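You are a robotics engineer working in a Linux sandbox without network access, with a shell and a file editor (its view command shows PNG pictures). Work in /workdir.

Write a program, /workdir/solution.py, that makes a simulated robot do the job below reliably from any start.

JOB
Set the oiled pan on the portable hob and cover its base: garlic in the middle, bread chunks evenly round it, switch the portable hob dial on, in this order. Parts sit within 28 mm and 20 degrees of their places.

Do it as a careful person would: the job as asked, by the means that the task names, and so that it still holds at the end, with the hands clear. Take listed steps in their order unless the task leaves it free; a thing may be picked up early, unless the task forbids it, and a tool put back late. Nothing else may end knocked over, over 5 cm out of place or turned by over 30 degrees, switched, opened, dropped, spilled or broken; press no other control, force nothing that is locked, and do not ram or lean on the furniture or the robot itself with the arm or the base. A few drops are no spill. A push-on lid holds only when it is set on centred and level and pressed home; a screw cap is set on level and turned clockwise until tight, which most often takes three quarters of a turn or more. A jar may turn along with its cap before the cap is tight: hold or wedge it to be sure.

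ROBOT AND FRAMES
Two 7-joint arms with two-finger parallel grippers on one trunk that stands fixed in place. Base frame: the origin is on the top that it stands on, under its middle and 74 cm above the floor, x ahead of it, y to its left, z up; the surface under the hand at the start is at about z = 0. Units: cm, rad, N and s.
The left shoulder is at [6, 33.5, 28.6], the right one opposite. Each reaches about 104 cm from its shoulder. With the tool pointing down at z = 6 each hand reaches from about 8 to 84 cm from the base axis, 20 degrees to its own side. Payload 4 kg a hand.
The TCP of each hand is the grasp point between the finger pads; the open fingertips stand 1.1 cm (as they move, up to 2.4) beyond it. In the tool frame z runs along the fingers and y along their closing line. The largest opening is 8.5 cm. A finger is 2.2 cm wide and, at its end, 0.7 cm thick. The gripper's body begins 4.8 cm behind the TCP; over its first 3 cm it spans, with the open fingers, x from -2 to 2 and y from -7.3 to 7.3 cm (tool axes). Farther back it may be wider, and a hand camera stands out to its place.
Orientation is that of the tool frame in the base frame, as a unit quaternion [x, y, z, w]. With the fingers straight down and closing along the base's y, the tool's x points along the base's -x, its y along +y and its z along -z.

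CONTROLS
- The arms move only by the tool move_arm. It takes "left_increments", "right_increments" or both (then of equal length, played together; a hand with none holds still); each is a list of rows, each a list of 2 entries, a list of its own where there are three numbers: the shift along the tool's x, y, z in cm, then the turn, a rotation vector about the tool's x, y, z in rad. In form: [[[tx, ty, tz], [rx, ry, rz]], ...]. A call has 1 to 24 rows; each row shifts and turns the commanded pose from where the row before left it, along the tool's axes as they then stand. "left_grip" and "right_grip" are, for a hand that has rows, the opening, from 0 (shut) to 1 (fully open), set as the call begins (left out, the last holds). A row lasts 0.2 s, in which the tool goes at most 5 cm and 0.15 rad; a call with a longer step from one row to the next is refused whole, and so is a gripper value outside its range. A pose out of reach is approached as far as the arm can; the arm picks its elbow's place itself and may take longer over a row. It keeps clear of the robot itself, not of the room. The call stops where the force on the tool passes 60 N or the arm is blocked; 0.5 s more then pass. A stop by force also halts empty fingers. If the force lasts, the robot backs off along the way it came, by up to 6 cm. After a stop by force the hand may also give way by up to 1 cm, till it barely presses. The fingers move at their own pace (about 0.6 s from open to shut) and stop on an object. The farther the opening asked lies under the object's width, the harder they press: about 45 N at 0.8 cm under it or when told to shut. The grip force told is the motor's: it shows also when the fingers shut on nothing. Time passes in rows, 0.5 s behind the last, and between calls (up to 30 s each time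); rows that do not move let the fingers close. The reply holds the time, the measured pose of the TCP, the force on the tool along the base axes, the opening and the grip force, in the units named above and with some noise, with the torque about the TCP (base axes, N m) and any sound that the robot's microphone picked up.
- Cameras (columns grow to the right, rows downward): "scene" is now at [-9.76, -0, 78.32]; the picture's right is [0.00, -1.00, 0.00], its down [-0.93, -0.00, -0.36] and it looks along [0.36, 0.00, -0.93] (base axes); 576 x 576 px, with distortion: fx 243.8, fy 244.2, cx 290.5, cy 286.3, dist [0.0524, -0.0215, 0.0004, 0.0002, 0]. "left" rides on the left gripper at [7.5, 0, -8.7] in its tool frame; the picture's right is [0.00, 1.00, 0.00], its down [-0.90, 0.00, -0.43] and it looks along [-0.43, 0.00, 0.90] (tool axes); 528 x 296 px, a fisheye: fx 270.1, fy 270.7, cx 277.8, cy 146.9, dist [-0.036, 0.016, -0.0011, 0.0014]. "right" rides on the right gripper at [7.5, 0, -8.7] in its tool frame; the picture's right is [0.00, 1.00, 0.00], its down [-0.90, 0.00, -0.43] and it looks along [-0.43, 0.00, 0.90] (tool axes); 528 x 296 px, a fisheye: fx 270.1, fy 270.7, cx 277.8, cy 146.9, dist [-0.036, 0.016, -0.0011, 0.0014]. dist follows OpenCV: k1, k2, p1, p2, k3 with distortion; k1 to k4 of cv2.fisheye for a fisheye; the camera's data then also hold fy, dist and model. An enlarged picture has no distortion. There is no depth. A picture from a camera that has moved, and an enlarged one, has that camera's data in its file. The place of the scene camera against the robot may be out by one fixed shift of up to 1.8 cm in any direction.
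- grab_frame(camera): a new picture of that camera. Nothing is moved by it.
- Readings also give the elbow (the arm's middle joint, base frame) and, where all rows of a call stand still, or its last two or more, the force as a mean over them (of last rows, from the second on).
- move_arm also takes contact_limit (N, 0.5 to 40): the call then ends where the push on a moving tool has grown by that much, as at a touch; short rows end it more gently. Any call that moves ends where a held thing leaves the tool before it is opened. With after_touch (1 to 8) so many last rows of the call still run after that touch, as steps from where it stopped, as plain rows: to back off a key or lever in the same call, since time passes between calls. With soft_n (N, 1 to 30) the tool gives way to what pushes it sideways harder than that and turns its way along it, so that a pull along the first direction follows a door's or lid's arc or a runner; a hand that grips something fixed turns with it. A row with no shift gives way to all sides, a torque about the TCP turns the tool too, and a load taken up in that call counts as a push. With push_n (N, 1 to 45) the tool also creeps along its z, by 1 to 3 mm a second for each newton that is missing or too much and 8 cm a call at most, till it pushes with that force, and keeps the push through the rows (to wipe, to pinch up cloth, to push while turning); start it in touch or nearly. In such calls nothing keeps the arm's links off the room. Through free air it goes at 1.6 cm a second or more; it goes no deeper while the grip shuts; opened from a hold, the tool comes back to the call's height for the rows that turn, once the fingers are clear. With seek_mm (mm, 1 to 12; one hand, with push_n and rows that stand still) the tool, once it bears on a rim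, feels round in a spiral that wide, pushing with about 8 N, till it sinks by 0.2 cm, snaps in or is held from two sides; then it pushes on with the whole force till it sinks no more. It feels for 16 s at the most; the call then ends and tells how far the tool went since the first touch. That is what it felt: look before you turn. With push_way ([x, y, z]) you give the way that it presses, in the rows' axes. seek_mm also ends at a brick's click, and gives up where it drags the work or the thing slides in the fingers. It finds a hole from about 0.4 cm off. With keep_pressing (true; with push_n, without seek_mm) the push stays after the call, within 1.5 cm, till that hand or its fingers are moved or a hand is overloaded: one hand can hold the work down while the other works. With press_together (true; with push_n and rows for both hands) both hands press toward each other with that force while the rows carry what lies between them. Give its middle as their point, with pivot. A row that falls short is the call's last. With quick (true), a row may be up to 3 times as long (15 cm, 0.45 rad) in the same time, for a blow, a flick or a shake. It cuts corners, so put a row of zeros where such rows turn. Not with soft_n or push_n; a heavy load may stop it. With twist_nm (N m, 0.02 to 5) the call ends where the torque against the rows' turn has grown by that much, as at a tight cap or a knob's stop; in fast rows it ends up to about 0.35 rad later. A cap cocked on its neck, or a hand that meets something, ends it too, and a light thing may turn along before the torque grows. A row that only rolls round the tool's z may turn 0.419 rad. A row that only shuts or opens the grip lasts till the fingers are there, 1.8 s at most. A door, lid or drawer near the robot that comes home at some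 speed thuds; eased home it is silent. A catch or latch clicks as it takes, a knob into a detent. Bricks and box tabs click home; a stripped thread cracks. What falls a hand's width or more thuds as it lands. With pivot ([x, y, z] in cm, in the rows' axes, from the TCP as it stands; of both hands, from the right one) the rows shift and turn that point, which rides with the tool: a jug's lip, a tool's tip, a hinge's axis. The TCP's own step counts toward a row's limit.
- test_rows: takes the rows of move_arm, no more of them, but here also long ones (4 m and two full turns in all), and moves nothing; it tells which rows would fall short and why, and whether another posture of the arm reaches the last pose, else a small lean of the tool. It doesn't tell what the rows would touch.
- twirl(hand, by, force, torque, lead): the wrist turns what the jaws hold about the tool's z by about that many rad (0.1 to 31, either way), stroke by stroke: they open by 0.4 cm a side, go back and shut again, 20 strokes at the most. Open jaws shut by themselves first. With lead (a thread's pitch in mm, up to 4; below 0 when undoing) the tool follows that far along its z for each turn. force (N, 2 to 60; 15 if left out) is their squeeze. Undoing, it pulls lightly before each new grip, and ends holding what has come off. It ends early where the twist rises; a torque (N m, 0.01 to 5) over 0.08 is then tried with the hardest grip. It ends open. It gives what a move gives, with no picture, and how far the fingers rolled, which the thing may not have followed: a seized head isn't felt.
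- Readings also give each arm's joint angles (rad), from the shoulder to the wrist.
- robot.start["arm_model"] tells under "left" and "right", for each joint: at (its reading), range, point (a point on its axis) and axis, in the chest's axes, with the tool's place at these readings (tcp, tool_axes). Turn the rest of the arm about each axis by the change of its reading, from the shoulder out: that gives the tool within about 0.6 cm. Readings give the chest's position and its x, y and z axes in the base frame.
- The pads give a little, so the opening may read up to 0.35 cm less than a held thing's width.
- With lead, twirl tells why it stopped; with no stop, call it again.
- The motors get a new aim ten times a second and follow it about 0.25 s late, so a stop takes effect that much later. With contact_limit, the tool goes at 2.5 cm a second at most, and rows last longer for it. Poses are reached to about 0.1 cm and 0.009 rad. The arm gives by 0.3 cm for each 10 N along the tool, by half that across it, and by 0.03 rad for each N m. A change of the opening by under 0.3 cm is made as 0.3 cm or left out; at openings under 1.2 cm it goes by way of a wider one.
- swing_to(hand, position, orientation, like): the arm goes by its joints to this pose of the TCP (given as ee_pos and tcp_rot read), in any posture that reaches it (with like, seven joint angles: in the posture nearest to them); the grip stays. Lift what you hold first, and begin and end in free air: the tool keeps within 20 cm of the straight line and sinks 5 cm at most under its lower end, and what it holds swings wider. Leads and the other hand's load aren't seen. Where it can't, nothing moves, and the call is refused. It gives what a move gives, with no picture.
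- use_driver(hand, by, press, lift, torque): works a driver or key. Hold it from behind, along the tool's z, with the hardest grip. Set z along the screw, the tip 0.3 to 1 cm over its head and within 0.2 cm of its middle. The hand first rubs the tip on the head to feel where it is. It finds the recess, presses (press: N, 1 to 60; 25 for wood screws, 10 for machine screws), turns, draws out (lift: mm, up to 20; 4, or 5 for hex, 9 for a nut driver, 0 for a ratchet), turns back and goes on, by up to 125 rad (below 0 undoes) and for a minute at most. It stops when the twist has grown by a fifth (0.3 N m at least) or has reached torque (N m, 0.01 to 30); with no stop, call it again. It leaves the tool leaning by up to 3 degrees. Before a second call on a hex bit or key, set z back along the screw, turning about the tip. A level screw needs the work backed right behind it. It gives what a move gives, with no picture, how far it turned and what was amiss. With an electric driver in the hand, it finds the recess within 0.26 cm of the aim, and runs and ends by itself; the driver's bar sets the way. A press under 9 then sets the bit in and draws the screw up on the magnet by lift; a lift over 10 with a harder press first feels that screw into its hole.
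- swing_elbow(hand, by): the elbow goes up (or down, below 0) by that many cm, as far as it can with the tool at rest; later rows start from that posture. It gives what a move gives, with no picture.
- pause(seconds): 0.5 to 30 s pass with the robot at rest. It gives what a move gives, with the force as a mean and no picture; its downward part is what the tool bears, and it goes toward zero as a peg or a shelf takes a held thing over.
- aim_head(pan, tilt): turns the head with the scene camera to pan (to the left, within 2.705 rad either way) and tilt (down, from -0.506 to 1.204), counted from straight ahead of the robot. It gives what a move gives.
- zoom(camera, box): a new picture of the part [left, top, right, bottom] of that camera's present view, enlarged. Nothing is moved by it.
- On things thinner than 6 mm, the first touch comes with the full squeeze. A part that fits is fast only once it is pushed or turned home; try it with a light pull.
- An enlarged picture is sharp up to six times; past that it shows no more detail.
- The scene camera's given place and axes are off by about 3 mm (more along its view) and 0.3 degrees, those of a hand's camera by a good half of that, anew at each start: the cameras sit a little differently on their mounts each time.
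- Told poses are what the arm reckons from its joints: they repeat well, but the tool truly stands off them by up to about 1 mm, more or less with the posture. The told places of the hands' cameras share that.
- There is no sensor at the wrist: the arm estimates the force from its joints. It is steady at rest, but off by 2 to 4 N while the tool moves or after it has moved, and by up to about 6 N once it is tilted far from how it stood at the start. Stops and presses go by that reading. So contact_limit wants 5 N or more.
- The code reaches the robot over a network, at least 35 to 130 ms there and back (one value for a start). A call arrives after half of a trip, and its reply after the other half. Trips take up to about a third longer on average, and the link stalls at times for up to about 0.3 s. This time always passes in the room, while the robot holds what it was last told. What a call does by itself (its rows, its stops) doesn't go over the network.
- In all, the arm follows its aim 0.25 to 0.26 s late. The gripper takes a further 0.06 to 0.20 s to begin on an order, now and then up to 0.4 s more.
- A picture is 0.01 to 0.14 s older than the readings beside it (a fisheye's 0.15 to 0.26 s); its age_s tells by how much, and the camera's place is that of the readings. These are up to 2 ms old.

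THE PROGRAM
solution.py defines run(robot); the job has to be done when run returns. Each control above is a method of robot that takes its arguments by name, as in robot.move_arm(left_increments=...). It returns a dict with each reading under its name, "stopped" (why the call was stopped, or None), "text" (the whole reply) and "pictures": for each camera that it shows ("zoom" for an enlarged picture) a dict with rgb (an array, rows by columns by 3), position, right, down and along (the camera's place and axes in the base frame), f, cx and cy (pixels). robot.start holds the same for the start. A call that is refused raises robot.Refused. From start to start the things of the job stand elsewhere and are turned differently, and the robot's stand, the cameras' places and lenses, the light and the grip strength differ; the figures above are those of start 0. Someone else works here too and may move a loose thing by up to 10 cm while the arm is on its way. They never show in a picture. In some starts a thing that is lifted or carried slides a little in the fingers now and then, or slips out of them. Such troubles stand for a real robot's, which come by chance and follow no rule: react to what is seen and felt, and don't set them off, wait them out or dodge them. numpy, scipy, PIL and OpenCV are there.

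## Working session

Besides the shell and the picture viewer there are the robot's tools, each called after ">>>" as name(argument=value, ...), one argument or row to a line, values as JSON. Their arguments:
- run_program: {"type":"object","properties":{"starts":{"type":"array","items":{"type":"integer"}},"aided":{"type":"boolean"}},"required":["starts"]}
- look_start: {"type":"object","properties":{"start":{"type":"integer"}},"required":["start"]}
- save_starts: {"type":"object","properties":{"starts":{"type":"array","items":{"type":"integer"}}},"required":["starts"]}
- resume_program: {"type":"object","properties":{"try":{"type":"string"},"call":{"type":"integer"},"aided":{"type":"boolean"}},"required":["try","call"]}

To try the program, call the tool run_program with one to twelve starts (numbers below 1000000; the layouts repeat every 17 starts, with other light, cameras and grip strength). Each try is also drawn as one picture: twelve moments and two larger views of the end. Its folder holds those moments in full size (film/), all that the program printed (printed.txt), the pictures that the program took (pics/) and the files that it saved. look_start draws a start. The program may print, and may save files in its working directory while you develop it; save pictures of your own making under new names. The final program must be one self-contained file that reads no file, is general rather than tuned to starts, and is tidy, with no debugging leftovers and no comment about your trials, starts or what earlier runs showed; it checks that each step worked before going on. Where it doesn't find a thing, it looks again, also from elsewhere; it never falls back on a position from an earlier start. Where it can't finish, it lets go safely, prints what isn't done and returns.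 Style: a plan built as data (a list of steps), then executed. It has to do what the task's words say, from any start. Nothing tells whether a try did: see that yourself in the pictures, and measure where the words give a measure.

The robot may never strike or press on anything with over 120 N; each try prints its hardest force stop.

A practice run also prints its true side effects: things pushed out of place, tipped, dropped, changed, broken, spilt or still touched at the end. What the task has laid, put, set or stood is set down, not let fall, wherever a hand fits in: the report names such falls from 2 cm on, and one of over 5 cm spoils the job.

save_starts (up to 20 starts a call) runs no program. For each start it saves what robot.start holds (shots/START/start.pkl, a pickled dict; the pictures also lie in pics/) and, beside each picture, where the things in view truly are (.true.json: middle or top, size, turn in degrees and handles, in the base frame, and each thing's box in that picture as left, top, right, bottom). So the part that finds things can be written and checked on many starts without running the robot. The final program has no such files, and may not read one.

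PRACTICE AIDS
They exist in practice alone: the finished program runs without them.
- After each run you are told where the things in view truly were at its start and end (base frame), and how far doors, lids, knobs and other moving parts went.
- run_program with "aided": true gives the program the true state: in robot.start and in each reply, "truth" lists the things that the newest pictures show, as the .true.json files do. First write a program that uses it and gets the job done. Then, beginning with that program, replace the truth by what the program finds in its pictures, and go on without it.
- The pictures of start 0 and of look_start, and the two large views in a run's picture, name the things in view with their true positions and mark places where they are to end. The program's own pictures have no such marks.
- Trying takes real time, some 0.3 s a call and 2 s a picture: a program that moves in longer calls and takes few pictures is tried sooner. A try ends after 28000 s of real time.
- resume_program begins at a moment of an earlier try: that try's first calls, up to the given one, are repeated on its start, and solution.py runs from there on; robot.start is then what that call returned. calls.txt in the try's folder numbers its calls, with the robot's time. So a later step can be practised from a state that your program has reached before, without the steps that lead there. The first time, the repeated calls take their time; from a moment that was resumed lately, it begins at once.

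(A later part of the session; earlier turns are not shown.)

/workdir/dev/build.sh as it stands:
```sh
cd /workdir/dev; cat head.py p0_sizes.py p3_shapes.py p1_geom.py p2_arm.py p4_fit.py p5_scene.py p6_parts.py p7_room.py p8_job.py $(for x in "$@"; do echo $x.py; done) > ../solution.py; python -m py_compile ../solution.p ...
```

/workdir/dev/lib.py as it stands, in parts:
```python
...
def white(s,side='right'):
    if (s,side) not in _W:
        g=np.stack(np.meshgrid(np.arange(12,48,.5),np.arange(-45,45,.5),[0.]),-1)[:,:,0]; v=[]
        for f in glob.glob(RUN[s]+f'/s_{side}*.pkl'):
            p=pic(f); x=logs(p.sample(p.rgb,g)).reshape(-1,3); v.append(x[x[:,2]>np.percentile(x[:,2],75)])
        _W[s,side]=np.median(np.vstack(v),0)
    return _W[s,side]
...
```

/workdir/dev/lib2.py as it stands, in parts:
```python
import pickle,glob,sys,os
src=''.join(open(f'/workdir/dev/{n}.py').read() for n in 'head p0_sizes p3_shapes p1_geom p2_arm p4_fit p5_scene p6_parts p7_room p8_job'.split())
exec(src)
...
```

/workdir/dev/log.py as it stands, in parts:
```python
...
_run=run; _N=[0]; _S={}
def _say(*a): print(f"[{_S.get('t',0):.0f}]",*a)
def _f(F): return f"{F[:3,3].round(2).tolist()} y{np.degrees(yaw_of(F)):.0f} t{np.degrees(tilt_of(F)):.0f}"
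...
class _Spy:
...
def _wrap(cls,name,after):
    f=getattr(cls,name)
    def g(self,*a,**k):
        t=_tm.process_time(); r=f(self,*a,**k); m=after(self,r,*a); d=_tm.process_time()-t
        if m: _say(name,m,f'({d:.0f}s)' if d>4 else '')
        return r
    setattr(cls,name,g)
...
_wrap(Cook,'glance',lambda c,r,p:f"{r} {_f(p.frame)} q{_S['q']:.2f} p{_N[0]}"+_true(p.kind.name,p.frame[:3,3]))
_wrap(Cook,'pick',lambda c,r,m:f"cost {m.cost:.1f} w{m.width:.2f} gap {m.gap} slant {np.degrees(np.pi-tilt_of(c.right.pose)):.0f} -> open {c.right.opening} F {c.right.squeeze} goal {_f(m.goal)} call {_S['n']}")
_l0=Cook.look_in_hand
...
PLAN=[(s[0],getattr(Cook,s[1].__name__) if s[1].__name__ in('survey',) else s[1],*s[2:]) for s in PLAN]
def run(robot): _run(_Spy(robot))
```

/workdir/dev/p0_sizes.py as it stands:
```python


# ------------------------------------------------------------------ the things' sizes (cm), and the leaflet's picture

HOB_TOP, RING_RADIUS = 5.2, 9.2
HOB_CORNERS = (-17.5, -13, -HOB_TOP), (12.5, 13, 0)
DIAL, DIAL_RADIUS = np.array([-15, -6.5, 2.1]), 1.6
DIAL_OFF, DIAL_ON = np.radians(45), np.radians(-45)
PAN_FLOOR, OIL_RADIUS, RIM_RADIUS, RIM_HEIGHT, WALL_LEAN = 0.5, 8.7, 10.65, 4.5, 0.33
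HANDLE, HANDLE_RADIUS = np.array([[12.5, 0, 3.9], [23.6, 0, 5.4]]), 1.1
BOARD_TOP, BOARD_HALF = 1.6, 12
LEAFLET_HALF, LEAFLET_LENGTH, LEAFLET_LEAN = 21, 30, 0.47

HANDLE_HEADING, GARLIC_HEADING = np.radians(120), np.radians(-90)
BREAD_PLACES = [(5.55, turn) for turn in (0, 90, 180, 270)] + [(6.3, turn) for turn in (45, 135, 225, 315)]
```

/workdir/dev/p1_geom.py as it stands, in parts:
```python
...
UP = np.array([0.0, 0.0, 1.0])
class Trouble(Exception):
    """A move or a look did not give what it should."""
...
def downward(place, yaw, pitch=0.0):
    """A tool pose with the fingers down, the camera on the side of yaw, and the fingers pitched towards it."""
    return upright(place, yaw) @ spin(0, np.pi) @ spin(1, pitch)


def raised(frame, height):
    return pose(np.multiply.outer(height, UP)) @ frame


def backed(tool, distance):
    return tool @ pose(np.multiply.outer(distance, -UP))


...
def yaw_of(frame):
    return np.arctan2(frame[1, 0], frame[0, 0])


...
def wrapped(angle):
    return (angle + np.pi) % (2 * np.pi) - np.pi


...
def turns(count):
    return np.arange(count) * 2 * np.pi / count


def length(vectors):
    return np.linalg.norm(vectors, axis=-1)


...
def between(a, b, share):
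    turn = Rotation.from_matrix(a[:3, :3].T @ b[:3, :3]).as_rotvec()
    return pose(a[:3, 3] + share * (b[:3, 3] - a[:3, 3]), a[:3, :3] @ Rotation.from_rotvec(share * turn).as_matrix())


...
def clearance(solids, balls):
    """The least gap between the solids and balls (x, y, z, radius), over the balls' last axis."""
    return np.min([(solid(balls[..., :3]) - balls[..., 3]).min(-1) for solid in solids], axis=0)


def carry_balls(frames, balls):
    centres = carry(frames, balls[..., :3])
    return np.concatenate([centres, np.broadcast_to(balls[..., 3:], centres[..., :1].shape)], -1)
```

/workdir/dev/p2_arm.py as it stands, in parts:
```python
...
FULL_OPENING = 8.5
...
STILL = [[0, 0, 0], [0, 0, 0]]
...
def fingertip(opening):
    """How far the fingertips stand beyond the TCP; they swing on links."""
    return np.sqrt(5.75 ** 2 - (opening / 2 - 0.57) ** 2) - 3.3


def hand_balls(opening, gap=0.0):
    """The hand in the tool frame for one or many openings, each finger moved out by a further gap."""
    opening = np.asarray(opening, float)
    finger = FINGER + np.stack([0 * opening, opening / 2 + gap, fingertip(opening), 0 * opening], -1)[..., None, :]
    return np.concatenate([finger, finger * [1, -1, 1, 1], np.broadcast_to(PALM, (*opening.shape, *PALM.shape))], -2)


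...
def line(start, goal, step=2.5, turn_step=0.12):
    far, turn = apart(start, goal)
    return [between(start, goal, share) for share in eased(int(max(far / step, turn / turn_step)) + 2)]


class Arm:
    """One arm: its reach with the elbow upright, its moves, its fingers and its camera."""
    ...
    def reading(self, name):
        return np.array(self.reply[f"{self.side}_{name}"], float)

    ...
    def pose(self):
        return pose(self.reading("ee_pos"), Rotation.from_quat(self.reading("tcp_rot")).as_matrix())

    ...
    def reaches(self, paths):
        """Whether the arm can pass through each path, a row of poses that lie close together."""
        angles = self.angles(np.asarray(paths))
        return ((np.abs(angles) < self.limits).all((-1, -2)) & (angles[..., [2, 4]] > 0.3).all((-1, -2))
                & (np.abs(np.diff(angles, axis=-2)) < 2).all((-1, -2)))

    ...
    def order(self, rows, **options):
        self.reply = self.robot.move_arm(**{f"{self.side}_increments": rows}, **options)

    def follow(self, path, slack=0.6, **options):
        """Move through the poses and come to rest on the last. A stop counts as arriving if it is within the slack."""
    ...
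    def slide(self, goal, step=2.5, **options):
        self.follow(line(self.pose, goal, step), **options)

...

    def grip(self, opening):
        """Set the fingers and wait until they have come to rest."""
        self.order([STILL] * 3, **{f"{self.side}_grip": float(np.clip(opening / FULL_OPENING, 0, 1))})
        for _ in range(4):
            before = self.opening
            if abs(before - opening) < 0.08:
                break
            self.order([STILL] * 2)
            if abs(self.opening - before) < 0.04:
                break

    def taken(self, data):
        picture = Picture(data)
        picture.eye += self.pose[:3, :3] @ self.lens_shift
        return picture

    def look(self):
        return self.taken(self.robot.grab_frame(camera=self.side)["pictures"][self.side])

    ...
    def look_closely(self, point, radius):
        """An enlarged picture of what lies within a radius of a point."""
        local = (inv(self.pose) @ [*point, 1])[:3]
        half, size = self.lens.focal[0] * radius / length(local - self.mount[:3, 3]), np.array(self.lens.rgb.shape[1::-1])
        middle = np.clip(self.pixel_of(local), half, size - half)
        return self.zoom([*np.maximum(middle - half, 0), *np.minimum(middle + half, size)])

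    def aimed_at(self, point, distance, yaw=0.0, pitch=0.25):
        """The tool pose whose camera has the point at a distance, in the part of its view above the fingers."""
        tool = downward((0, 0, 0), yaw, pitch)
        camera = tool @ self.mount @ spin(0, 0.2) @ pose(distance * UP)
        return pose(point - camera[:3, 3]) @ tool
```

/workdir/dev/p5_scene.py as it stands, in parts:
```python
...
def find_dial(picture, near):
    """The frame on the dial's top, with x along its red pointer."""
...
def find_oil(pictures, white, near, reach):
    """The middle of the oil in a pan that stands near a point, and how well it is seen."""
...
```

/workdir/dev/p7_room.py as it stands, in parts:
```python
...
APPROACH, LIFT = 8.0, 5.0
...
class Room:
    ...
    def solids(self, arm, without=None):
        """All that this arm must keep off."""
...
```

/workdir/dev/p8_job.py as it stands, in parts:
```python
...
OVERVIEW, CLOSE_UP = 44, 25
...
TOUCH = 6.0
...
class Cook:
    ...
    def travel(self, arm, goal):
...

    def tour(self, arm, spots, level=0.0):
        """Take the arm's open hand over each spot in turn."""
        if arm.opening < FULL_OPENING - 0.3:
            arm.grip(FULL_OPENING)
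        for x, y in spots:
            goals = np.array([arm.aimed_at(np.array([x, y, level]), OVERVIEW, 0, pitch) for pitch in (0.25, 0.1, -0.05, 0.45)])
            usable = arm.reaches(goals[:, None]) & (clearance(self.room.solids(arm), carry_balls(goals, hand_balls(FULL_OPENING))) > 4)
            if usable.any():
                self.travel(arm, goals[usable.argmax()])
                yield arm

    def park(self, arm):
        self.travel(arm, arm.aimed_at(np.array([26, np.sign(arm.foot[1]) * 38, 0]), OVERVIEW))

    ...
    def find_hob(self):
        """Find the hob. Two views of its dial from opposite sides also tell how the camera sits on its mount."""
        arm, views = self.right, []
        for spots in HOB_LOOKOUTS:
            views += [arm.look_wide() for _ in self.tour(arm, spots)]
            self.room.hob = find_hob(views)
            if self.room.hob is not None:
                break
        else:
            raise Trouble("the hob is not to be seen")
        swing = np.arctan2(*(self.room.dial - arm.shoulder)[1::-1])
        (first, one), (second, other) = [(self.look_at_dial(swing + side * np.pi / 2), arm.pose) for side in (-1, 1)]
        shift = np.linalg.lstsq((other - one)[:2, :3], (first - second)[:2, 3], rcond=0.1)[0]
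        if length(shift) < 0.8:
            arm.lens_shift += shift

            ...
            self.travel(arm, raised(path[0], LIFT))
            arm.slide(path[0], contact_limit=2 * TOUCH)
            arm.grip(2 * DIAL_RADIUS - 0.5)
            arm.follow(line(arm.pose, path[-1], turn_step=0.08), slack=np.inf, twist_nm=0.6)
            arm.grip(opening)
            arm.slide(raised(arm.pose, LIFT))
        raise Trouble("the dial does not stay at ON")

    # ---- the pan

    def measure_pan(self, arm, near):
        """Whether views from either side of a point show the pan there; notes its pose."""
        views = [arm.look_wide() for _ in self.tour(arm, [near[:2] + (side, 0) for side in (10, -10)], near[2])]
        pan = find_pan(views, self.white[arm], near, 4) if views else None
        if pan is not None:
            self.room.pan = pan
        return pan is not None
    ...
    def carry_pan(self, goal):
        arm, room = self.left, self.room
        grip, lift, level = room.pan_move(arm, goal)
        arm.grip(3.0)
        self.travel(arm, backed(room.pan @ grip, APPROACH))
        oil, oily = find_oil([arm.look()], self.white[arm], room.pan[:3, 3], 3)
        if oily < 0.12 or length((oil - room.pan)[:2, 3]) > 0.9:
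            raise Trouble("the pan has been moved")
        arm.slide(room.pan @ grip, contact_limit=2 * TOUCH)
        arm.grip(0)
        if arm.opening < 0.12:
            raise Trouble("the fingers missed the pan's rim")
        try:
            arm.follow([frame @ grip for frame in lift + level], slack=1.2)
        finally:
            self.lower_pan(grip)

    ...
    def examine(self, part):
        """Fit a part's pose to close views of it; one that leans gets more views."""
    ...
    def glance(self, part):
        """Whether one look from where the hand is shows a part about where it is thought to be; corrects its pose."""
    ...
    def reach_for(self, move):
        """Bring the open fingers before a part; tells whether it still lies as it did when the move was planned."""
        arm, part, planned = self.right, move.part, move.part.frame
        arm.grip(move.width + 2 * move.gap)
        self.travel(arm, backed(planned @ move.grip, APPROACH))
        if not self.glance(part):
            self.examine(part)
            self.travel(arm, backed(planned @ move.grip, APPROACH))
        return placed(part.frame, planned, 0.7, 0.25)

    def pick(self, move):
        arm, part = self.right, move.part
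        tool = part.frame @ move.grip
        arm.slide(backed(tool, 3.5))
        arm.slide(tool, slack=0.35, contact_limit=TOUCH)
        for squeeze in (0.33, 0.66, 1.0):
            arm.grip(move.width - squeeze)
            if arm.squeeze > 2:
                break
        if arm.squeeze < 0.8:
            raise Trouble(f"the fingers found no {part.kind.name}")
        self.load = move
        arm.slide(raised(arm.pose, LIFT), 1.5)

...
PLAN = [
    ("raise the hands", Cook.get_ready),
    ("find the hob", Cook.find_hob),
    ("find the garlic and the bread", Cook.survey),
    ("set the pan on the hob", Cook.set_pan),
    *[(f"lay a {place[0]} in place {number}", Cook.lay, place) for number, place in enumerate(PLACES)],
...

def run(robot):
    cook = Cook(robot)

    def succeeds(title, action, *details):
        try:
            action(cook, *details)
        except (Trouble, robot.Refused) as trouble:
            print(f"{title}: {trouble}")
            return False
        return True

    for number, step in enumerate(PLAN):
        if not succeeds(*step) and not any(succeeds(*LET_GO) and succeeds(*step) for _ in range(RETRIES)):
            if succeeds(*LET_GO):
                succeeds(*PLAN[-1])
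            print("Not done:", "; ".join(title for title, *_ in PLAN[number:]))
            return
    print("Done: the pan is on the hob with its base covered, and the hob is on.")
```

```bash
cd /workdir; cat > dev/ed.py <<'EOF'
def sub(f,old,new):
    f='/workdir/dev/'+f+'.py'; s=open(f).read(); assert s.count(old)==1,(f,old,s.count(old)); open(f,'w').write(s.replace(old,new))
def cut(f,a,b,new):
    f='/workdir/dev/'+f+'.py'; s=open(f).read(); i=s.index(a); j=s.index(b,i) if b else len(s); open(f,'w').write(s[:i]+new+s[j:])
EOF
python - <<'EOF'
exec(open('dev/ed.py').read())
cut('p2_arm','    def grip(','    def taken(','''    def grip(self, opening):
        """Set the fingers and wait until they have come to rest."""
        for rows in (3, 2, 2, 2, 2, 2):
            before = self.opening
            self.order([STILL] * rows, **{f"{self.side}_grip": float(np.clip(opening / FULL_OPENING, 0, 1))})
            if abs(self.opening - opening) < 0.08 or (rows < 3 and abs(self.opening - before) < 0.04 and not self.reply["stopped"]):
                break

''')
f='p8_job'
cut(f,'    def tour(','    def park(','''    def view(self, arm, point, distance, yaw=0.0):
        """Take the camera over a point, if there is room for the hand; tells whether there was."""
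        goals = np.array([arm.aimed_at(point, distance, yaw, pitch) for pitch in (0.25, 0.1, -0.05, 0.45, -0.25)])
        usable = arm.reaches(goals[:, None]) & (clearance(self.room.solids(arm), carry_balls(goals, hand_balls(FULL_OPENING))) > 3.5)
        if usable.any():
            self.travel(arm, goals[usable.argmax()])
        return usable.any()

    def tour(self, arm, spots, level=0.0):
        """Take the arm's open hand over each spot in turn."""
        if arm.opening < FULL_OPENING - 0.3:
            arm.grip(FULL_OPENING)
        return (arm for x, y in spots if self.view(arm, np.array([x, y, level]), OVERVIEW))

''')
cut(f,'        swing = np.arctan2(*(self.room.dial','    # ---- the pan','''        (first, one), (second, other) = [(self.look_at_dial(side), arm.pose) for side in (-1, 1)]
        shift = np.linalg.lstsq((other - one)[:2, :3], (first - second)[:2, 3], rcond=0.1)[0]
        if length(shift) < 0.8:
            arm.lens_shift += shift

    def look_at_dial(self, side):
        """The dial's frame, seen with the camera to the left (1) or the right (-1) of the arm."""
        arm, point = self.right, self.room.dial
        seen = self.view(arm, point, CLOSE_UP, np.arctan2(*(point - arm.shoulder)[1::-1]) + side * np.pi / 2)
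        dial = find_dial(arm.look_closely(point, 4.2), point) if seen else None
        if dial is None:
            raise Trouble("the dial's pointer is not to be seen")
        return dial

    def switch_on(self):
        arm, room, opening = self.right, self.room, 2 * DIAL_RADIUS + 1.4
        for side in (-1, -1, 1, 1):
            dial = self.look_at_dial(side)
            turn = wrapped(yaw_of(room.hob) + DIAL_ON - yaw_of(dial))
            if abs(turn) < 0.1:
                return
            tools = downward(dial[:3, 3] + (fingertip(2 * DIAL_RADIUS) - 1.4) * UP,
                             np.add.outer(turns(24), np.linspace(0, turn - 0.08, 10)))
            gaps = clearance(room.solids(arm), carry_balls(raised(tools, 2.5), hand_balls(opening + 4))).min(1)
            path = tools[np.argmax(np.where(arm.reaches(tools) & arm.reaches(raised(tools, APPROACH)), gaps, -9))]
            arm.grip(opening)
            self.travel(arm, raised(path[0], LIFT))
            arm.slide(path[0], contact_limit=2 * TOUCH)
            arm.grip(2 * DIAL_RADIUS - 0.5)
            arm.follow(line(arm.pose, path[-1], turn_step=0.06), slack=np.inf, twist_nm=0.6)
            arm.grip(opening)
            arm.slide(raised(arm.pose, LIFT))
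        raise Trouble("the dial does not stay at ON")

''')
cut(f,'''        oil, oily = find_oil([arm.look()]''','        arm.grip(0)','''        for goal_tool in (backed(room.pan @ grip, 4), room.pan @ grip):
            arm.slide(goal_tool, contact_limit=2 * TOUCH)
            oil, oily = find_oil([arm.look()], self.white[arm], room.pan[:3, 3], 3)
            print('oil',round(oily,2),(oil-room.pan)[:2,3].round(2))
            if oily < 0.12 or length((oil - room.pan)[:2, 3]) > 0.9:
                raise Trouble("the pan has been moved")
''')
cut(f,'        for squeeze in (0.33','        if arm.squeeze < 0.8','''        for squeeze in (0.42, 0.73, 1.04):
            arm.grip(move.width - squeeze)
            if arm.squeeze > 1.6:
                break
''')
sub(f,'''        if not self.glance(part):
            self.examine(part)
            self.travel(arm, backed(planned @ move.grip, APPROACH))
        return''','''        if self.glance(part):
            part.frame = between(planned, part.frame, 0.4)
        else:
            self.examine(part)
            self.travel(arm, backed(planned @ move.grip, APPROACH))
        return''')
sub('log',"def run(robot)","""_wrap(Arm,'grip',lambda a,r,o:_S.setdefault('g',[]).append(f'{o:.2f}>{a.opening}/{a.squeeze}') or 0)
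def run(robot)""")
sub('log',"-> open {c.right.opening} F {c.right.squeeze} goal","{' '.join(x for x in _S['g'][-3:] if float(x.split('>')[0])<m.width)} goal")
open('dev/dial.py','w').write('''
PLAN[:]=[PLAN[0],PLAN[1],PLAN[-2]]
_o=Arm.order
def _ord(s,rows,**k):
    _o(s,rows,**k)
    if s.pose[2,3]<10: _say(len(rows),k,_f(s.pose),s.opening,s.squeeze,s.reading('ft_force'),s.reading('moment'),s.reply.get('sound') or s.reply['text'][-80:])
Arm.order=_ord
''')
EOF
sh dev/build.sh log dial
```

```text
1489 ../solution.py
```

>>> run_program(
  starts=[2],
  aided=true,
)

```text
start 2: the program ran to its end; ended at 75 s after 32 calls; force stops 0; side effects: none; picture: runs/016_start2/film.png
truly, at the start (base frame, cm): oiled pan middle [32.2, 36.4, 3.3], turned -73.0 degrees; garlic clove middle [33.0, -24.1, 2.5], turned -78.0 degrees; bread chunk middle [23.8, -24.9, 3.1], turned 137.0 degrees; bread chunk middle [22.1, -32.8, 2.3], turned -168.0 degrees; bread chunk middle [35.2, -15.0, 3.1], turned -3.0 degrees; bread chunk middle [44.2, -36.6, 1.5], turned 25.0 degrees; bread chunk middle [35.6, -30.2, 3.1], turned -1.0 degrees; bread chunk middle [42.2, -7.8, 2.1], turned -45.0 degrees; bread chunk middle [18.0, -11.6, 1.5], turned 170.0 degrees; bread chunk middle [26.5, -14.7, 3.1], turned 2.0 degrees; portable hob dial middle [23.8, 1.9, 6.3], turned to 0.0 degrees (shut 0.0, open 90.0); leaflet middle [61.9, -19.5, 13.3], turned -89.0 degrees; bread board middle [35.3, -22.6, 0.8], turned -87.0 degrees
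truly, at the end (base frame, cm): oiled pan middle [32.2, 36.4, 3.3], turned -73.0 degrees; garlic clove middle [33.0, -24.1, 2.5], turned -78.0 degrees; bread chunk middle [23.8, -24.9, 3.1], turned 137.0 degrees; bread chunk middle [22.1, -32.8, 2.3], turned -168.0 degrees; bread chunk middle [35.2, -15.0, 3.1], turned -3.0 degrees; bread chunk middle [44.2, -36.6, 1.5], turned 25.0 degrees; bread chunk middle [35.6, -30.2, 3.1], turned -1.0 degrees; bread chunk middle [42.2, -7.8, 2.1], turned -45.0 degrees; bread chunk middle [18.0, -11.6, 1.5], turned 170.0 degrees; bread chunk middle [26.5, -14.7, 3.1], turned 2.0 degrees; portable hob dial middle [23.8, 1.9, 6.3], turned to 90.0 degrees (shut 0.0, open 90.0); bread board middle [35.3, -22.6, 0.8], turned -87.0 degrees
truly, parts that move: portable hob dial turns from 0 (shut) to 90 (open) degrees: 0 at the start, 0 to 90 on the way, 90 at the end
[32] look_at_dial [23.87, 1.83, 7.3] y44 t0 shift [0. 0. 0.] TRUE [23.8, 1.9, 6.3] yNone tNone 
[42] look_at_dial [23.78, 1.8, 7.3] y46 t0 shift [0. 0. 0.] TRUE [23.8, 1.9, 6.3] yNone tNone 
[49] look_at_dial [23.78, 1.8, 7.3] y44 t0 shift [-0.03  0.03 -0.01] TRUE [23.8, 1.9, 6.3] yNone tNone 
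[57] 4 {'contact_limit': 12.0} [23.76, 1.74, 8.24] y75 t180 4.59 0.2 [-0.5  0.9  1.6] [ 0.02 -0.17  0.2 ] .0, 0.01, 28.59]
chest axes: [[1.0, 0.0, 0.0], [0.0, 1.0, 0.0], [0.0, 0.0, 1.0]]
[59] 3 {'right_grip': 0.31764705882352945} [23.77, 1.75, 8.26] y75 t180 3.2 21.4 [-0.8  1.1  1.4] [-0.03 -0.43  0.09] .0, 0.01, 28.59]
chest axes: [[1.0, 0.0, 0.0], [0.0, 1.0, 0.0], [0.0, 0.0, 1.0]]
[60] 2 {'right_grip': 0.31764705882352945} [23.77, 1.75, 8.26] y75 t180 3.2 21.6 [-0.6  1.1  1.5] [-0.02 -0.3   0.01] .0, 0.01, 28.59]
chest axes: [[1.0, 0.0, 0.0], [0.0, 1.0, 0.0], [0.0, 0.0, 1.0]]
[66] 24 {'twist_nm': 0.6} [23.68, 1.89, 8.31] y-4 t180 3.2 20.7 [-1.8  2.8  1.6] [0.42 0.27 0.44] .0, 0.01, 28.59]
chest axes: [[1.0, 0.0, 0.0], [0.0, 1.0, 0.0], [0.0, 0.0, 1.0]]
[68] 6 {'twist_nm': 0.6} [23.7, 1.92, 8.32] y-18 t179 3.2 20.7 [-1.5  3.5 -0.1] [0.32 0.01 0.48] .0, 0.01, 28.59]
chest axes: [[1.0, 0.0, 0.0], [0.0, 1.0, 0.0], [0.0, 0.0, 1.0]]
[70] 3 {'right_grip': 0.5411764705882353} [23.7, 1.92, 8.32] y-18 t179 4.56 0.0 [ 0.9 -0.7  0. ] [ 0.29 -0.03  0.31] .0, 0.01, 28.59]
chest axes: [[1.0, 0.0, 0.0], [0.0, 1.0, 0.0], [0.0, 0.0, 1.0]]
[74] look_at_dial [23.84, 1.83, 7.3] y-44 t0 shift [-0.03  0.03 -0.01] TRUE [23.8, 1.9, 6.3] yNone tNone 
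Done: the pan is on the hob with its base covered, and the hob is on.
```

```bash
cd /workdir; python - <<'EOF'
exec(open('dev/ed.py').read())
sub('log','''def _say(*a): print(f"[{_S.get('t',0):.0f}]",*a)''','''import builtins as _bi
def _say(*a): _bi.print(f"[{_S.get('t',0):.0f}]",*a,file=open('log.txt','a'))
def print(*a):
    _say('!!',*a)
    if a[0]!='oil': _bi.print(str(a[0])[:90])''')
sub('log',"def run(robot): _run(_Spy(robot))","""def run(robot):
    t=_tm.time()
    try: _run(_Spy(robot))
    finally: _say('END real',round(_tm.time()-t),'cpu',round(_tm.process_time()),'pics',_N[0],'calls',_S['n'])""")
EOF
sh dev/build.sh log
```

```text
1489 ../solution.py
```

>>> run_program(
  starts=[0,3,8,10,15,2],
  aided=true,
)

```text
start 0: the program ran to its end; ended at 564 s after 276 calls; force stops 0; side effects: none; picture: runs/017_start0/film.png
truly, at the start (base frame, cm): oiled pan middle [47.2, 26.5, 3.3], turned 15.0 degrees; garlic clove middle [43.6, -16.4, 0.9], turned -55.0 degrees; bread chunk middle [27.3, -11.7, 2.3], turned -178.0 degrees; bread chunk middle [29.6, -38.6, 2.4], turned -73.0 degrees; bread chunk middle [13.4, -18.8, 1.5], turned -22.0 degrees; bread chunk middle [22.6, -34.9, 3.1], turned -23.0 degrees; bread chunk middle [39.9, -41.7, 1.5], turned 63.0 degrees; bread chunk middle [15.7, -27.1, 1.5], turned 80.0 degrees; bread chunk middle [37.8, -24.9, 3.1], turned 91.0 degrees; bread chunk middle [40.6, -34.9, 3.1], turned -162.0 degrees; portable hob dial middle [18.8, -3.1, 6.3], turned to 0.0 degrees (shut 0.0, open 90.0); leaflet middle [57.4, -26.6, 13.3], turned -90.0 degrees; bread board middle [30.0, -25.1, 0.8], turned -90.0 degrees
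truly, at the end (base frame, cm): oiled pan middle [31.4, 9.0, 8.5], turned -150.0 degrees; garlic clove middle [34.6, 3.7, 6.6], turned -90.0 degrees; bread chunk middle [27.3, -11.7, 2.3], turned -178.0 degrees; bread chunk middle [34.6, -2.0, 7.2], turned -94.0 degrees; bread chunk middle [13.4, -18.8, 1.5], turned -22.0 degrees; bread chunk middle [22.6, -34.9, 3.1], turned -23.0 degrees; bread chunk middle [40.2, 3.5, 7.2], turned 0.0 degrees; bread chunk middle [15.7, -27.1, 1.5], turned 80.0 degrees; bread chunk middle [34.8, 8.6, 7.2], turned 84.0 degrees; bread chunk middle [29.7, 3.6, 7.2], turned -179.0 degrees; portable hob dial middle [18.8, -3.1, 6.3], turned to 0.0 degrees (shut 0.0, open 90.0); bread board middle [29.9, -25.1, 0.8], turned -90.0 degrees
truly, parts that move: portable hob dial turns from 0 (shut) to 90 (open) degrees: 0 at the start, 0 to 0 on the way, 0 at the end
   
lay a bread chunk in place 1: the right arm ended 22.0 cm and 1.17 rad short (stopped in r
   
lay a bread chunk in place 5: the right arm has no free way
   
lay a bread chunk in place 5: the fingers cannot get at a bread chunk
lay a bread chunk in place 5: the right arm has no free way
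lay a bread chunk in place 5: the right arm has no free way
lay a bread chunk in place 5: the right arm has no free way
lay a bread chunk in place 5: the right arm has no free way
draw the hands back: the right arm has no free way
Not done:

start 3: the program ran to its end; ended at 160 s after 80 calls; force stops 0; side effects: none; picture: runs/017_start3/film.png
truly, at the start (base frame, cm): oiled pan middle [34.5, 46.7, 3.3], turned -133.0 degrees; garlic clove middle [23.1, -1.2, 0.8], turned 176.0 degrees; bread chunk middle [39.8, -30.7, 1.5], turned -115.0 degrees; bread chunk middle [24.1, -22.1, 3.1], turned 164.0 degrees; bread chunk middle [35.3, -7.5, 3.1], turned -6.0 degrees; bread chunk middle [49.6, -8.0, 2.0], turned 6.0 degrees; bread chunk middle [34.9, -22.8, 3.1], turned -4.0 degrees; bread chunk middle [19.1, -9.7, 1.5], turned -107.0 degrees; bread chunk middle [42.8, -14.9, 3.1], turned 91.0 degrees; bread chunk middle [32.1, -29.5, 1.5], turned -66.0 degrees; portable hob dial middle [23.8, 6.9, 6.3], turned to 0.0 degrees (shut 0.0, open 90.0); leaflet middle [62.4, -16.6, 13.3], turned -90.0 degrees; bread board middle [35.0, -15.1, 0.8], turned -90.0 degrees
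truly, at the end (base frame, cm): oiled pan middle [34.5, 46.7, 3.3], turned -133.0 degrees; garlic clove middle [23.1, -1.2, 0.8], turned 176.0 degrees; bread chunk middle [39.8, -30.7, 1.5], turned -115.0 degrees; bread chunk middle [24.1, -22.1, 3.1], turned 164.0 degrees; bread chunk middle [35.3, -7.5, 3.1], turned -6.0 degrees; bread chunk middle [49.6, -8.0, 2.0], turned 6.0 degrees; bread chunk middle [34.9, -22.8, 3.1], turned -4.0 degrees; bread chunk middle [19.1, -9.7, 1.5], turned -107.0 degrees; bread chunk middle [42.8, -14.9, 3.1], turned 91.0 degrees; bread chunk middle [32.1, -29.5, 1.5], turned -66.0 degrees; portable hob dial middle [23.8, 6.9, 6.3], turned to 0.0 degrees (shut 0.0, open 90.0); bread board middle [35.0, -15.1, 0.8], turned -90.0 degrees
truly, parts that move: portable hob dial turns from 0 (shut) to 90 (open) degrees: 0 at the start, 0 to 0 on the way, 0 at the end
   
set the pan on the hob: no grip on the pan's rim can take it to the hob
set the pan on the hob: no grip on the pan's rim can take it to the hob
set the pan on the hob: no grip on the pan's rim can take it to the hob
set the pan on the hob: no grip on the pan's rim can take it to the hob
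set the pan on the hob: no grip on the pan's rim can take it to the hob
set the pan on the hob: no grip on the pan's rim can take it to the hob
Not done:

start 8: the program crashed; ended at 133 s after 58 calls; force stops 0; side effects: none; picture: runs/017_start8/film.png
truly, at the start (base frame, cm): oiled pan middle [39.0, 43.8, 3.3], turned 49.0 degrees; garlic clove middle [21.6, -24.3, 0.9], turned 50.0 degrees; bread chunk middle [24.1, -9.3, 3.1], turned -58.0 degrees; bread chunk middle [37.9, -29.2, 1.5], turned 22.0 degrees; bread chunk middle [35.3, -7.5, 3.1], turned -6.0 degrees; bread chunk middle [20.3, -17.0, 1.5], turned 100.0 degrees; bread chunk middle [32.3, -31.3, 1.5], turned 32.0 degrees; bread chunk middle [50.8, -8.5, 1.2], turned -167.0 degrees; bread chunk middle [42.8, -14.9, 3.1], turned 91.0 degrees; bread chunk middle [18.9, 0.7, 1.5], turned 83.0 degrees; portable hob dial middle [23.8, 6.9, 6.3], turned to 0.0 degrees (shut 0.0, open 90.0); leaflet middle [62.4, -16.6, 13.3], turned -90.0 degrees; bread board middle [35.0, -15.1, 0.8], turned -90.0 degrees
truly, at the end (base frame, cm): oiled pan middle [36.1, 19.2, 8.5], turned -150.0 degrees; garlic clove middle [21.6, -24.3, 0.9], turned 50.0 degrees; bread chunk middle [24.1, -9.3, 3.1], turned -58.0 degrees; bread chunk middle [37.9, -29.2, 1.5], turned 22.0 degrees; bread chunk middle [35.3, -7.5, 3.1], turned -6.0 degrees; bread chunk middle [20.3, -17.0, 1.5], turned 100.0 degrees; bread chunk middle [32.3, -31.3, 1.5], turned 32.0 degrees; bread chunk middle [50.8, -8.5, 1.2], turned -167.0 degrees; bread chunk middle [42.8, -14.9, 3.1], turned 91.0 degrees; bread chunk middle [18.9, 0.7, 1.5], turned 83.0 degrees; portable hob dial middle [23.8, 6.9, 6.3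], turned to 0.0 degrees (shut 0.0, open 90.0); bread board middle [35.0, -15.1, 0.8], turned -90.0 degrees
truly, parts that move: portable hob dial turns from 0 (shut) to 90 (open) degrees: 0 at the start, 0 to 0 on the way, 0 at the end
   
set the pan on the hob: the left arm has no free way
Traceback (most recent call last):
  File "solution.py", line 1488, in run
    try: _run(_Spy(robot))
         ~~~~^^^^^^^^^^^^^
  File "solution.py", line 1416, in run
    if not succeeds(*step) and not any(succeeds(*LET_GO) and succeeds(*step) for _ in range(RETRIES)):
                                   ~~~^^^^^^^^^^^^^^^^^^^^^^^^^^^^^^^^^^^^^^^^^^^^^^^^^^^^^^^^^^^^^^^
  File "solution.py", line 1416, in <genexpr>
    if not succeeds(*step) and not any(succeeds(*LET_GO) and succeeds(*step) for _ in range(RETRIES)):
                                                             ~~~~~~~~^^^^^^^
  File "solution.py", line 1409, in succeeds
    action(cook, *details)
    ~~~~~~^^^^^^^^^^^^^^^^
  File "solution.py", line 1154, in set_pan
    self.find_pan()
    ~~~~~~~~~~~~~^^
  File "solution.py", line 1139, in find_pan
    self.white.setdefault(arm, table_tone(views))
                               ~~~~~~~~~~^^^^^^^
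  File "solution.py", line 568, in table_tone
    tone = np.vstack([tones(picture.sample(picture.rgb, grid))[picture.shows(grid)] for picture in pictures])
ValueError: need at least one array to concatenate

start 10: the program crashed; ended at 98 s after 40 calls; force stops 0; side effects: none; picture: runs/017_start10/film.png
truly, at the start (base frame, cm): oiled pan middle [45.1, 36.2, 3.3], turned 161.0 degrees; garlic clove middle [28.1, -39.7, 2.5], turned -85.0 degrees; bread chunk middle [21.4, -42.8, 1.5], turned 12.0 degrees; bread chunk middle [32.4, -47.7, 1.5], turned -125.0 degrees; bread chunk middle [36.8, -23.0, 3.1], turned -7.0 degrees; bread chunk middle [33.7, -31.2, 3.1], turned 127.0 degrees; bread chunk middle [36.1, -38.2, 3.1], turned -5.0 degrees; bread chunk middle [46.6, -16.6, 1.5], turned 166.0 degrees; bread chunk middle [44.1, -30.6, 3.1], turned 89.0 degrees; bread chunk middle [28.6, -18.8, 3.1], turned -148.0 degrees; portable hob dial middle [23.8, -8.1, 6.3], turned to 0.0 degrees (shut 0.0, open 90.0); leaflet middle [62.4, -32.4, 13.3], turned -90.0 degrees; bread board middle [36.3, -30.6, 0.8], turned -91.0 degrees
truly, at the end (base frame, cm): oiled pan middle [45.1, 36.2, 3.3], turned 161.0 degrees; garlic clove middle [28.1, -39.7, 2.5], turned -85.0 degrees; bread chunk middle [21.4, -42.8, 1.5], turned 12.0 degrees; bread chunk middle [32.4, -47.7, 1.5], turned -125.0 degrees; bread chunk middle [36.8, -23.0, 3.1], turned -7.0 degrees; bread chunk middle [33.7, -31.2, 3.1], turned 127.0 degrees; bread chunk middle [36.1, -38.2, 3.1], turned -5.0 degrees; bread chunk middle [46.6, -16.6, 1.5], turned 166.0 degrees; bread chunk middle [44.1, -30.6, 3.1], turned 89.0 degrees; bread chunk middle [28.6, -18.8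, 3.1], turned -148.0 degrees; portable hob dial middle [23.8, -8.1, 6.3], turned to 0.0 degrees (shut 0.0, open 90.0); bread board middle [36.3, -30.6, 0.8], turned -91.0 degrees
truly, parts that move: portable hob dial turns from 0 (shut) to 90 (open) degrees: 0 at the start, 0 to 0 on the way, 0 at the end
   
set the pan on the hob: no grip on the pan's rim can take it to the hob
Traceback (most recent call last):
  File "solution.py", line 1488, in run
    try: _run(_Spy(robot))
         ~~~~^^^^^^^^^^^^^
  File "solution.py", line 1416, in run
    if not succeeds(*step) and not any(succeeds(*LET_GO) and succeeds(*step) for _ in range(RETRIES)):
                                   ~~~^^^^^^^^^^^^^^^^^^^^^^^^^^^^^^^^^^^^^^^^^^^^^^^^^^^^^^^^^^^^^^^
  File "solution.py", line 1416, in <genexpr>
    if not succeeds(*step) and not any(succeeds(*LET_GO) and succeeds(*step) for _ in range(RETRIES)):
                                                             ~~~~~~~~^^^^^^^
  File "solution.py", line 1409, in succeeds
    action(cook, *details)
    ~~~~~~^^^^^^^^^^^^^^^^
  File "solution.py", line 1154, in set_pan
    self.find_pan()
    ~~~~~~~~~~~~~^^
  File "solution.py", line 1139, in find_pan
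    self.white.setdefault(arm, table_tone(views))
                               ~~~~~~~~~~^^^^^^^
  File "solution.py", line 568, in table_tone
    tone = np.vstack([tones(picture.sample(picture.rgb, grid))[picture.shows(grid)] for picture in pictures])
ValueError: need at least one array to concatenate

start 15: the program crashed; ended at 130 s after 58 calls; force stops 0; side effects: none; picture: runs/017_start15/film.png
truly, at the start (base frame, cm): oiled pan middle [34.5, 37.1, 3.3], turned 63.0 degrees; garlic clove middle [28.8, -36.9, 0.9], turned -81.0 degrees; bread chunk middle [18.5, -17.8, 1.5], turned 72.0 degrees; bread chunk middle [18.2, -26.0, 1.5], turned 141.0 degrees; bread chunk middle [35.3, -12.5, 3.1], turned -6.0 degrees; bread chunk middle [25.8, -27.2, 3.1], turned -63.0 degrees; bread chunk middle [34.9, -27.7, 3.1], turned -4.0 degrees; bread chunk middle [47.4, -6.3, 2.0], turned 29.0 degrees; bread chunk middle [42.8, -19.9, 3.1], turned 91.0 degrees; bread chunk middle [42.5, -31.5, 3.1], turned -178.0 degrees; portable hob dial middle [23.8, 1.9, 6.3], turned to 0.0 degrees (shut 0.0, open 90.0); leaflet middle [61.1, -22.7, 13.3], turned -91.0 degrees; bread board middle [35.0, -20.1, 0.8], turned -90.0 degrees
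truly, at the end (base frame, cm): oiled pan middle [36.2, 13.7, 8.5], turned -150.0 degrees; garlic clove middle [28.8, -36.9, 0.9], turned -81.0 degrees; bread chunk middle [18.5, -17.8, 1.5], turned 72.0 degrees; bread chunk middle [18.2, -26.0, 1.5], turned 141.0 degrees; bread chunk middle [35.3, -12.5, 3.1], turned -6.0 degrees; bread chunk middle [25.8, -27.2, 3.1], turned -63.0 degrees; bread chunk middle [34.9, -27.7, 3.1], turned -4.0 degrees; bread chunk middle [47.4, -6.3, 2.0], turned 29.0 degrees; bread chunk middle [42.8, -19.9, 3.1], turned 91.0 degrees; bread chunk middle [42.5, -31.5, 3.1], turned -178.0 degrees; portable hob dial middle [23.8, 1.9, 6.3], turned to 0.0 degrees (shut 0.0, open 90.0); bread board middle [35.0, -20.1, 0.8], turned -90.0 degrees
truly, parts that move: portable hob dial turns from 0 (shut) to 90 (open) degrees: 0 at the start, 0 to 0 on the way, 0 at the end
   
set the pan on the hob: the left arm has no free way
Traceback (most recent call last):
  File "solution.py", line 1488, in run
    try: _run(_Spy(robot))
         ~~~~^^^^^^^^^^^^^
  File "solution.py", line 1416, in run
    if not succeeds(*step) and not any(succeeds(*LET_GO) and succeeds(*step) for _ in range(RETRIES)):
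                                   ~~~^^^^^^^^^^^^^^^^^^^^^^^^^^^^^^^^^^^^^^^^^^^^^^^^^^^^^^^^^^^^^^^
  File "solution.py", line 1416, in <genexpr>
    if not succeeds(*step) and not any(succeeds(*LET_GO) and succeeds(*step) for _ in range(RETRIES)):
                                                             ~~~~~~~~^^^^^^^
  File "solution.py", line 1409, in succeeds
    action(cook, *details)
    ~~~~~~^^^^^^^^^^^^^^^^
  File "solution.py", line 1154, in set_pan
    self.find_pan()
    ~~~~~~~~~~~~~^^
  File "solution.py", line 1139, in find_pan
    self.white.setdefault(arm, table_tone(views))
                               ~~~~~~~~~~^^^^^^^
  File "solution.py", line 568, in table_tone
    tone = np.vstack([tones(picture.sample(picture.rgb, grid))[picture.shows(grid)] for picture in pictures])
ValueError: need at least one array to concatenate

start 2: the program ran to its end; ended at 770 s after 379 calls; force stops 0; side effects: none; picture: runs/017_start2/film.png
truly, at the start (base frame, cm): oiled pan middle [32.2, 36.4, 3.3], turned -73.0 degrees; garlic clove middle [33.0, -24.1, 2.5], turned -78.0 degrees; bread chunk middle [23.8, -24.9, 3.1], turned 137.0 degrees; bread chunk middle [22.1, -32.8, 2.3], turned -168.0 degrees; bread chunk middle [35.2, -15.0, 3.1], turned -3.0 degrees; bread chunk middle [44.2, -36.6, 1.5], turned 25.0 degrees; bread chunk middle [35.6, -30.2, 3.1], turned -1.0 degrees; bread chunk middle [42.2, -7.8, 2.1], turned -45.0 degrees; bread chunk middle [18.0, -11.6, 1.5], turned 170.0 degrees; bread chunk middle [26.5, -14.7, 3.1], turned 2.0 degrees; portable hob dial middle [23.8, 1.9, 6.3], turned to 0.0 degrees (shut 0.0, open 90.0); leaflet middle [61.9, -19.5, 13.3], turned -89.0 degrees; bread board middle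 [35.3, -22.6, 0.8], turned -87.0 degrees
truly, at the end (base frame, cm): oiled pan middle [36.6, 14.1, 8.5], turned -153.0 degrees; garlic clove middle [39.6, 8.5, 6.6], turned -94.0 degrees; bread chunk middle [35.6, 13.6, 7.2], turned 132.0 degrees; bread chunk middle [34.7, 4.5, 7.2], turned -136.0 degrees; bread chunk middle [40.1, 13.9, 7.2], turned 84.0 degrees; bread chunk middle [44.4, 12.6, 7.2], turned 38.0 degrees; bread chunk middle [45.0, 8.0, 7.2], turned -5.0 degrees; bread chunk middle [43.6, 3.7, 7.2], turned -49.0 degrees; bread chunk middle [38.9, 2.9, 7.2], turned -93.0 degrees; bread chunk middle [34.1, 8.9, 7.2], turned 177.0 degrees; portable hob dial middle [23.8, 1.9, 6.3], turned to 0.0 degrees (shut 0.0, open 90.0); bread board middle [35.3, -22.6, 0.8], turned -87.0 degrees
truly, parts that move: portable hob dial turns from 0 (shut) to 90 (open) degrees: 0 at the start, 0 to 0 on the way, 0 at the end
   
check the pan's base: the right arm has no free way
check the pan's base: the right arm has no free way
check the pan's base: the right arm has no free way
check the pan's base: the right arm has no free way
check the pan's base: the right arm has no free way
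check the pan's base: the right arm has no free way
Not done:
```

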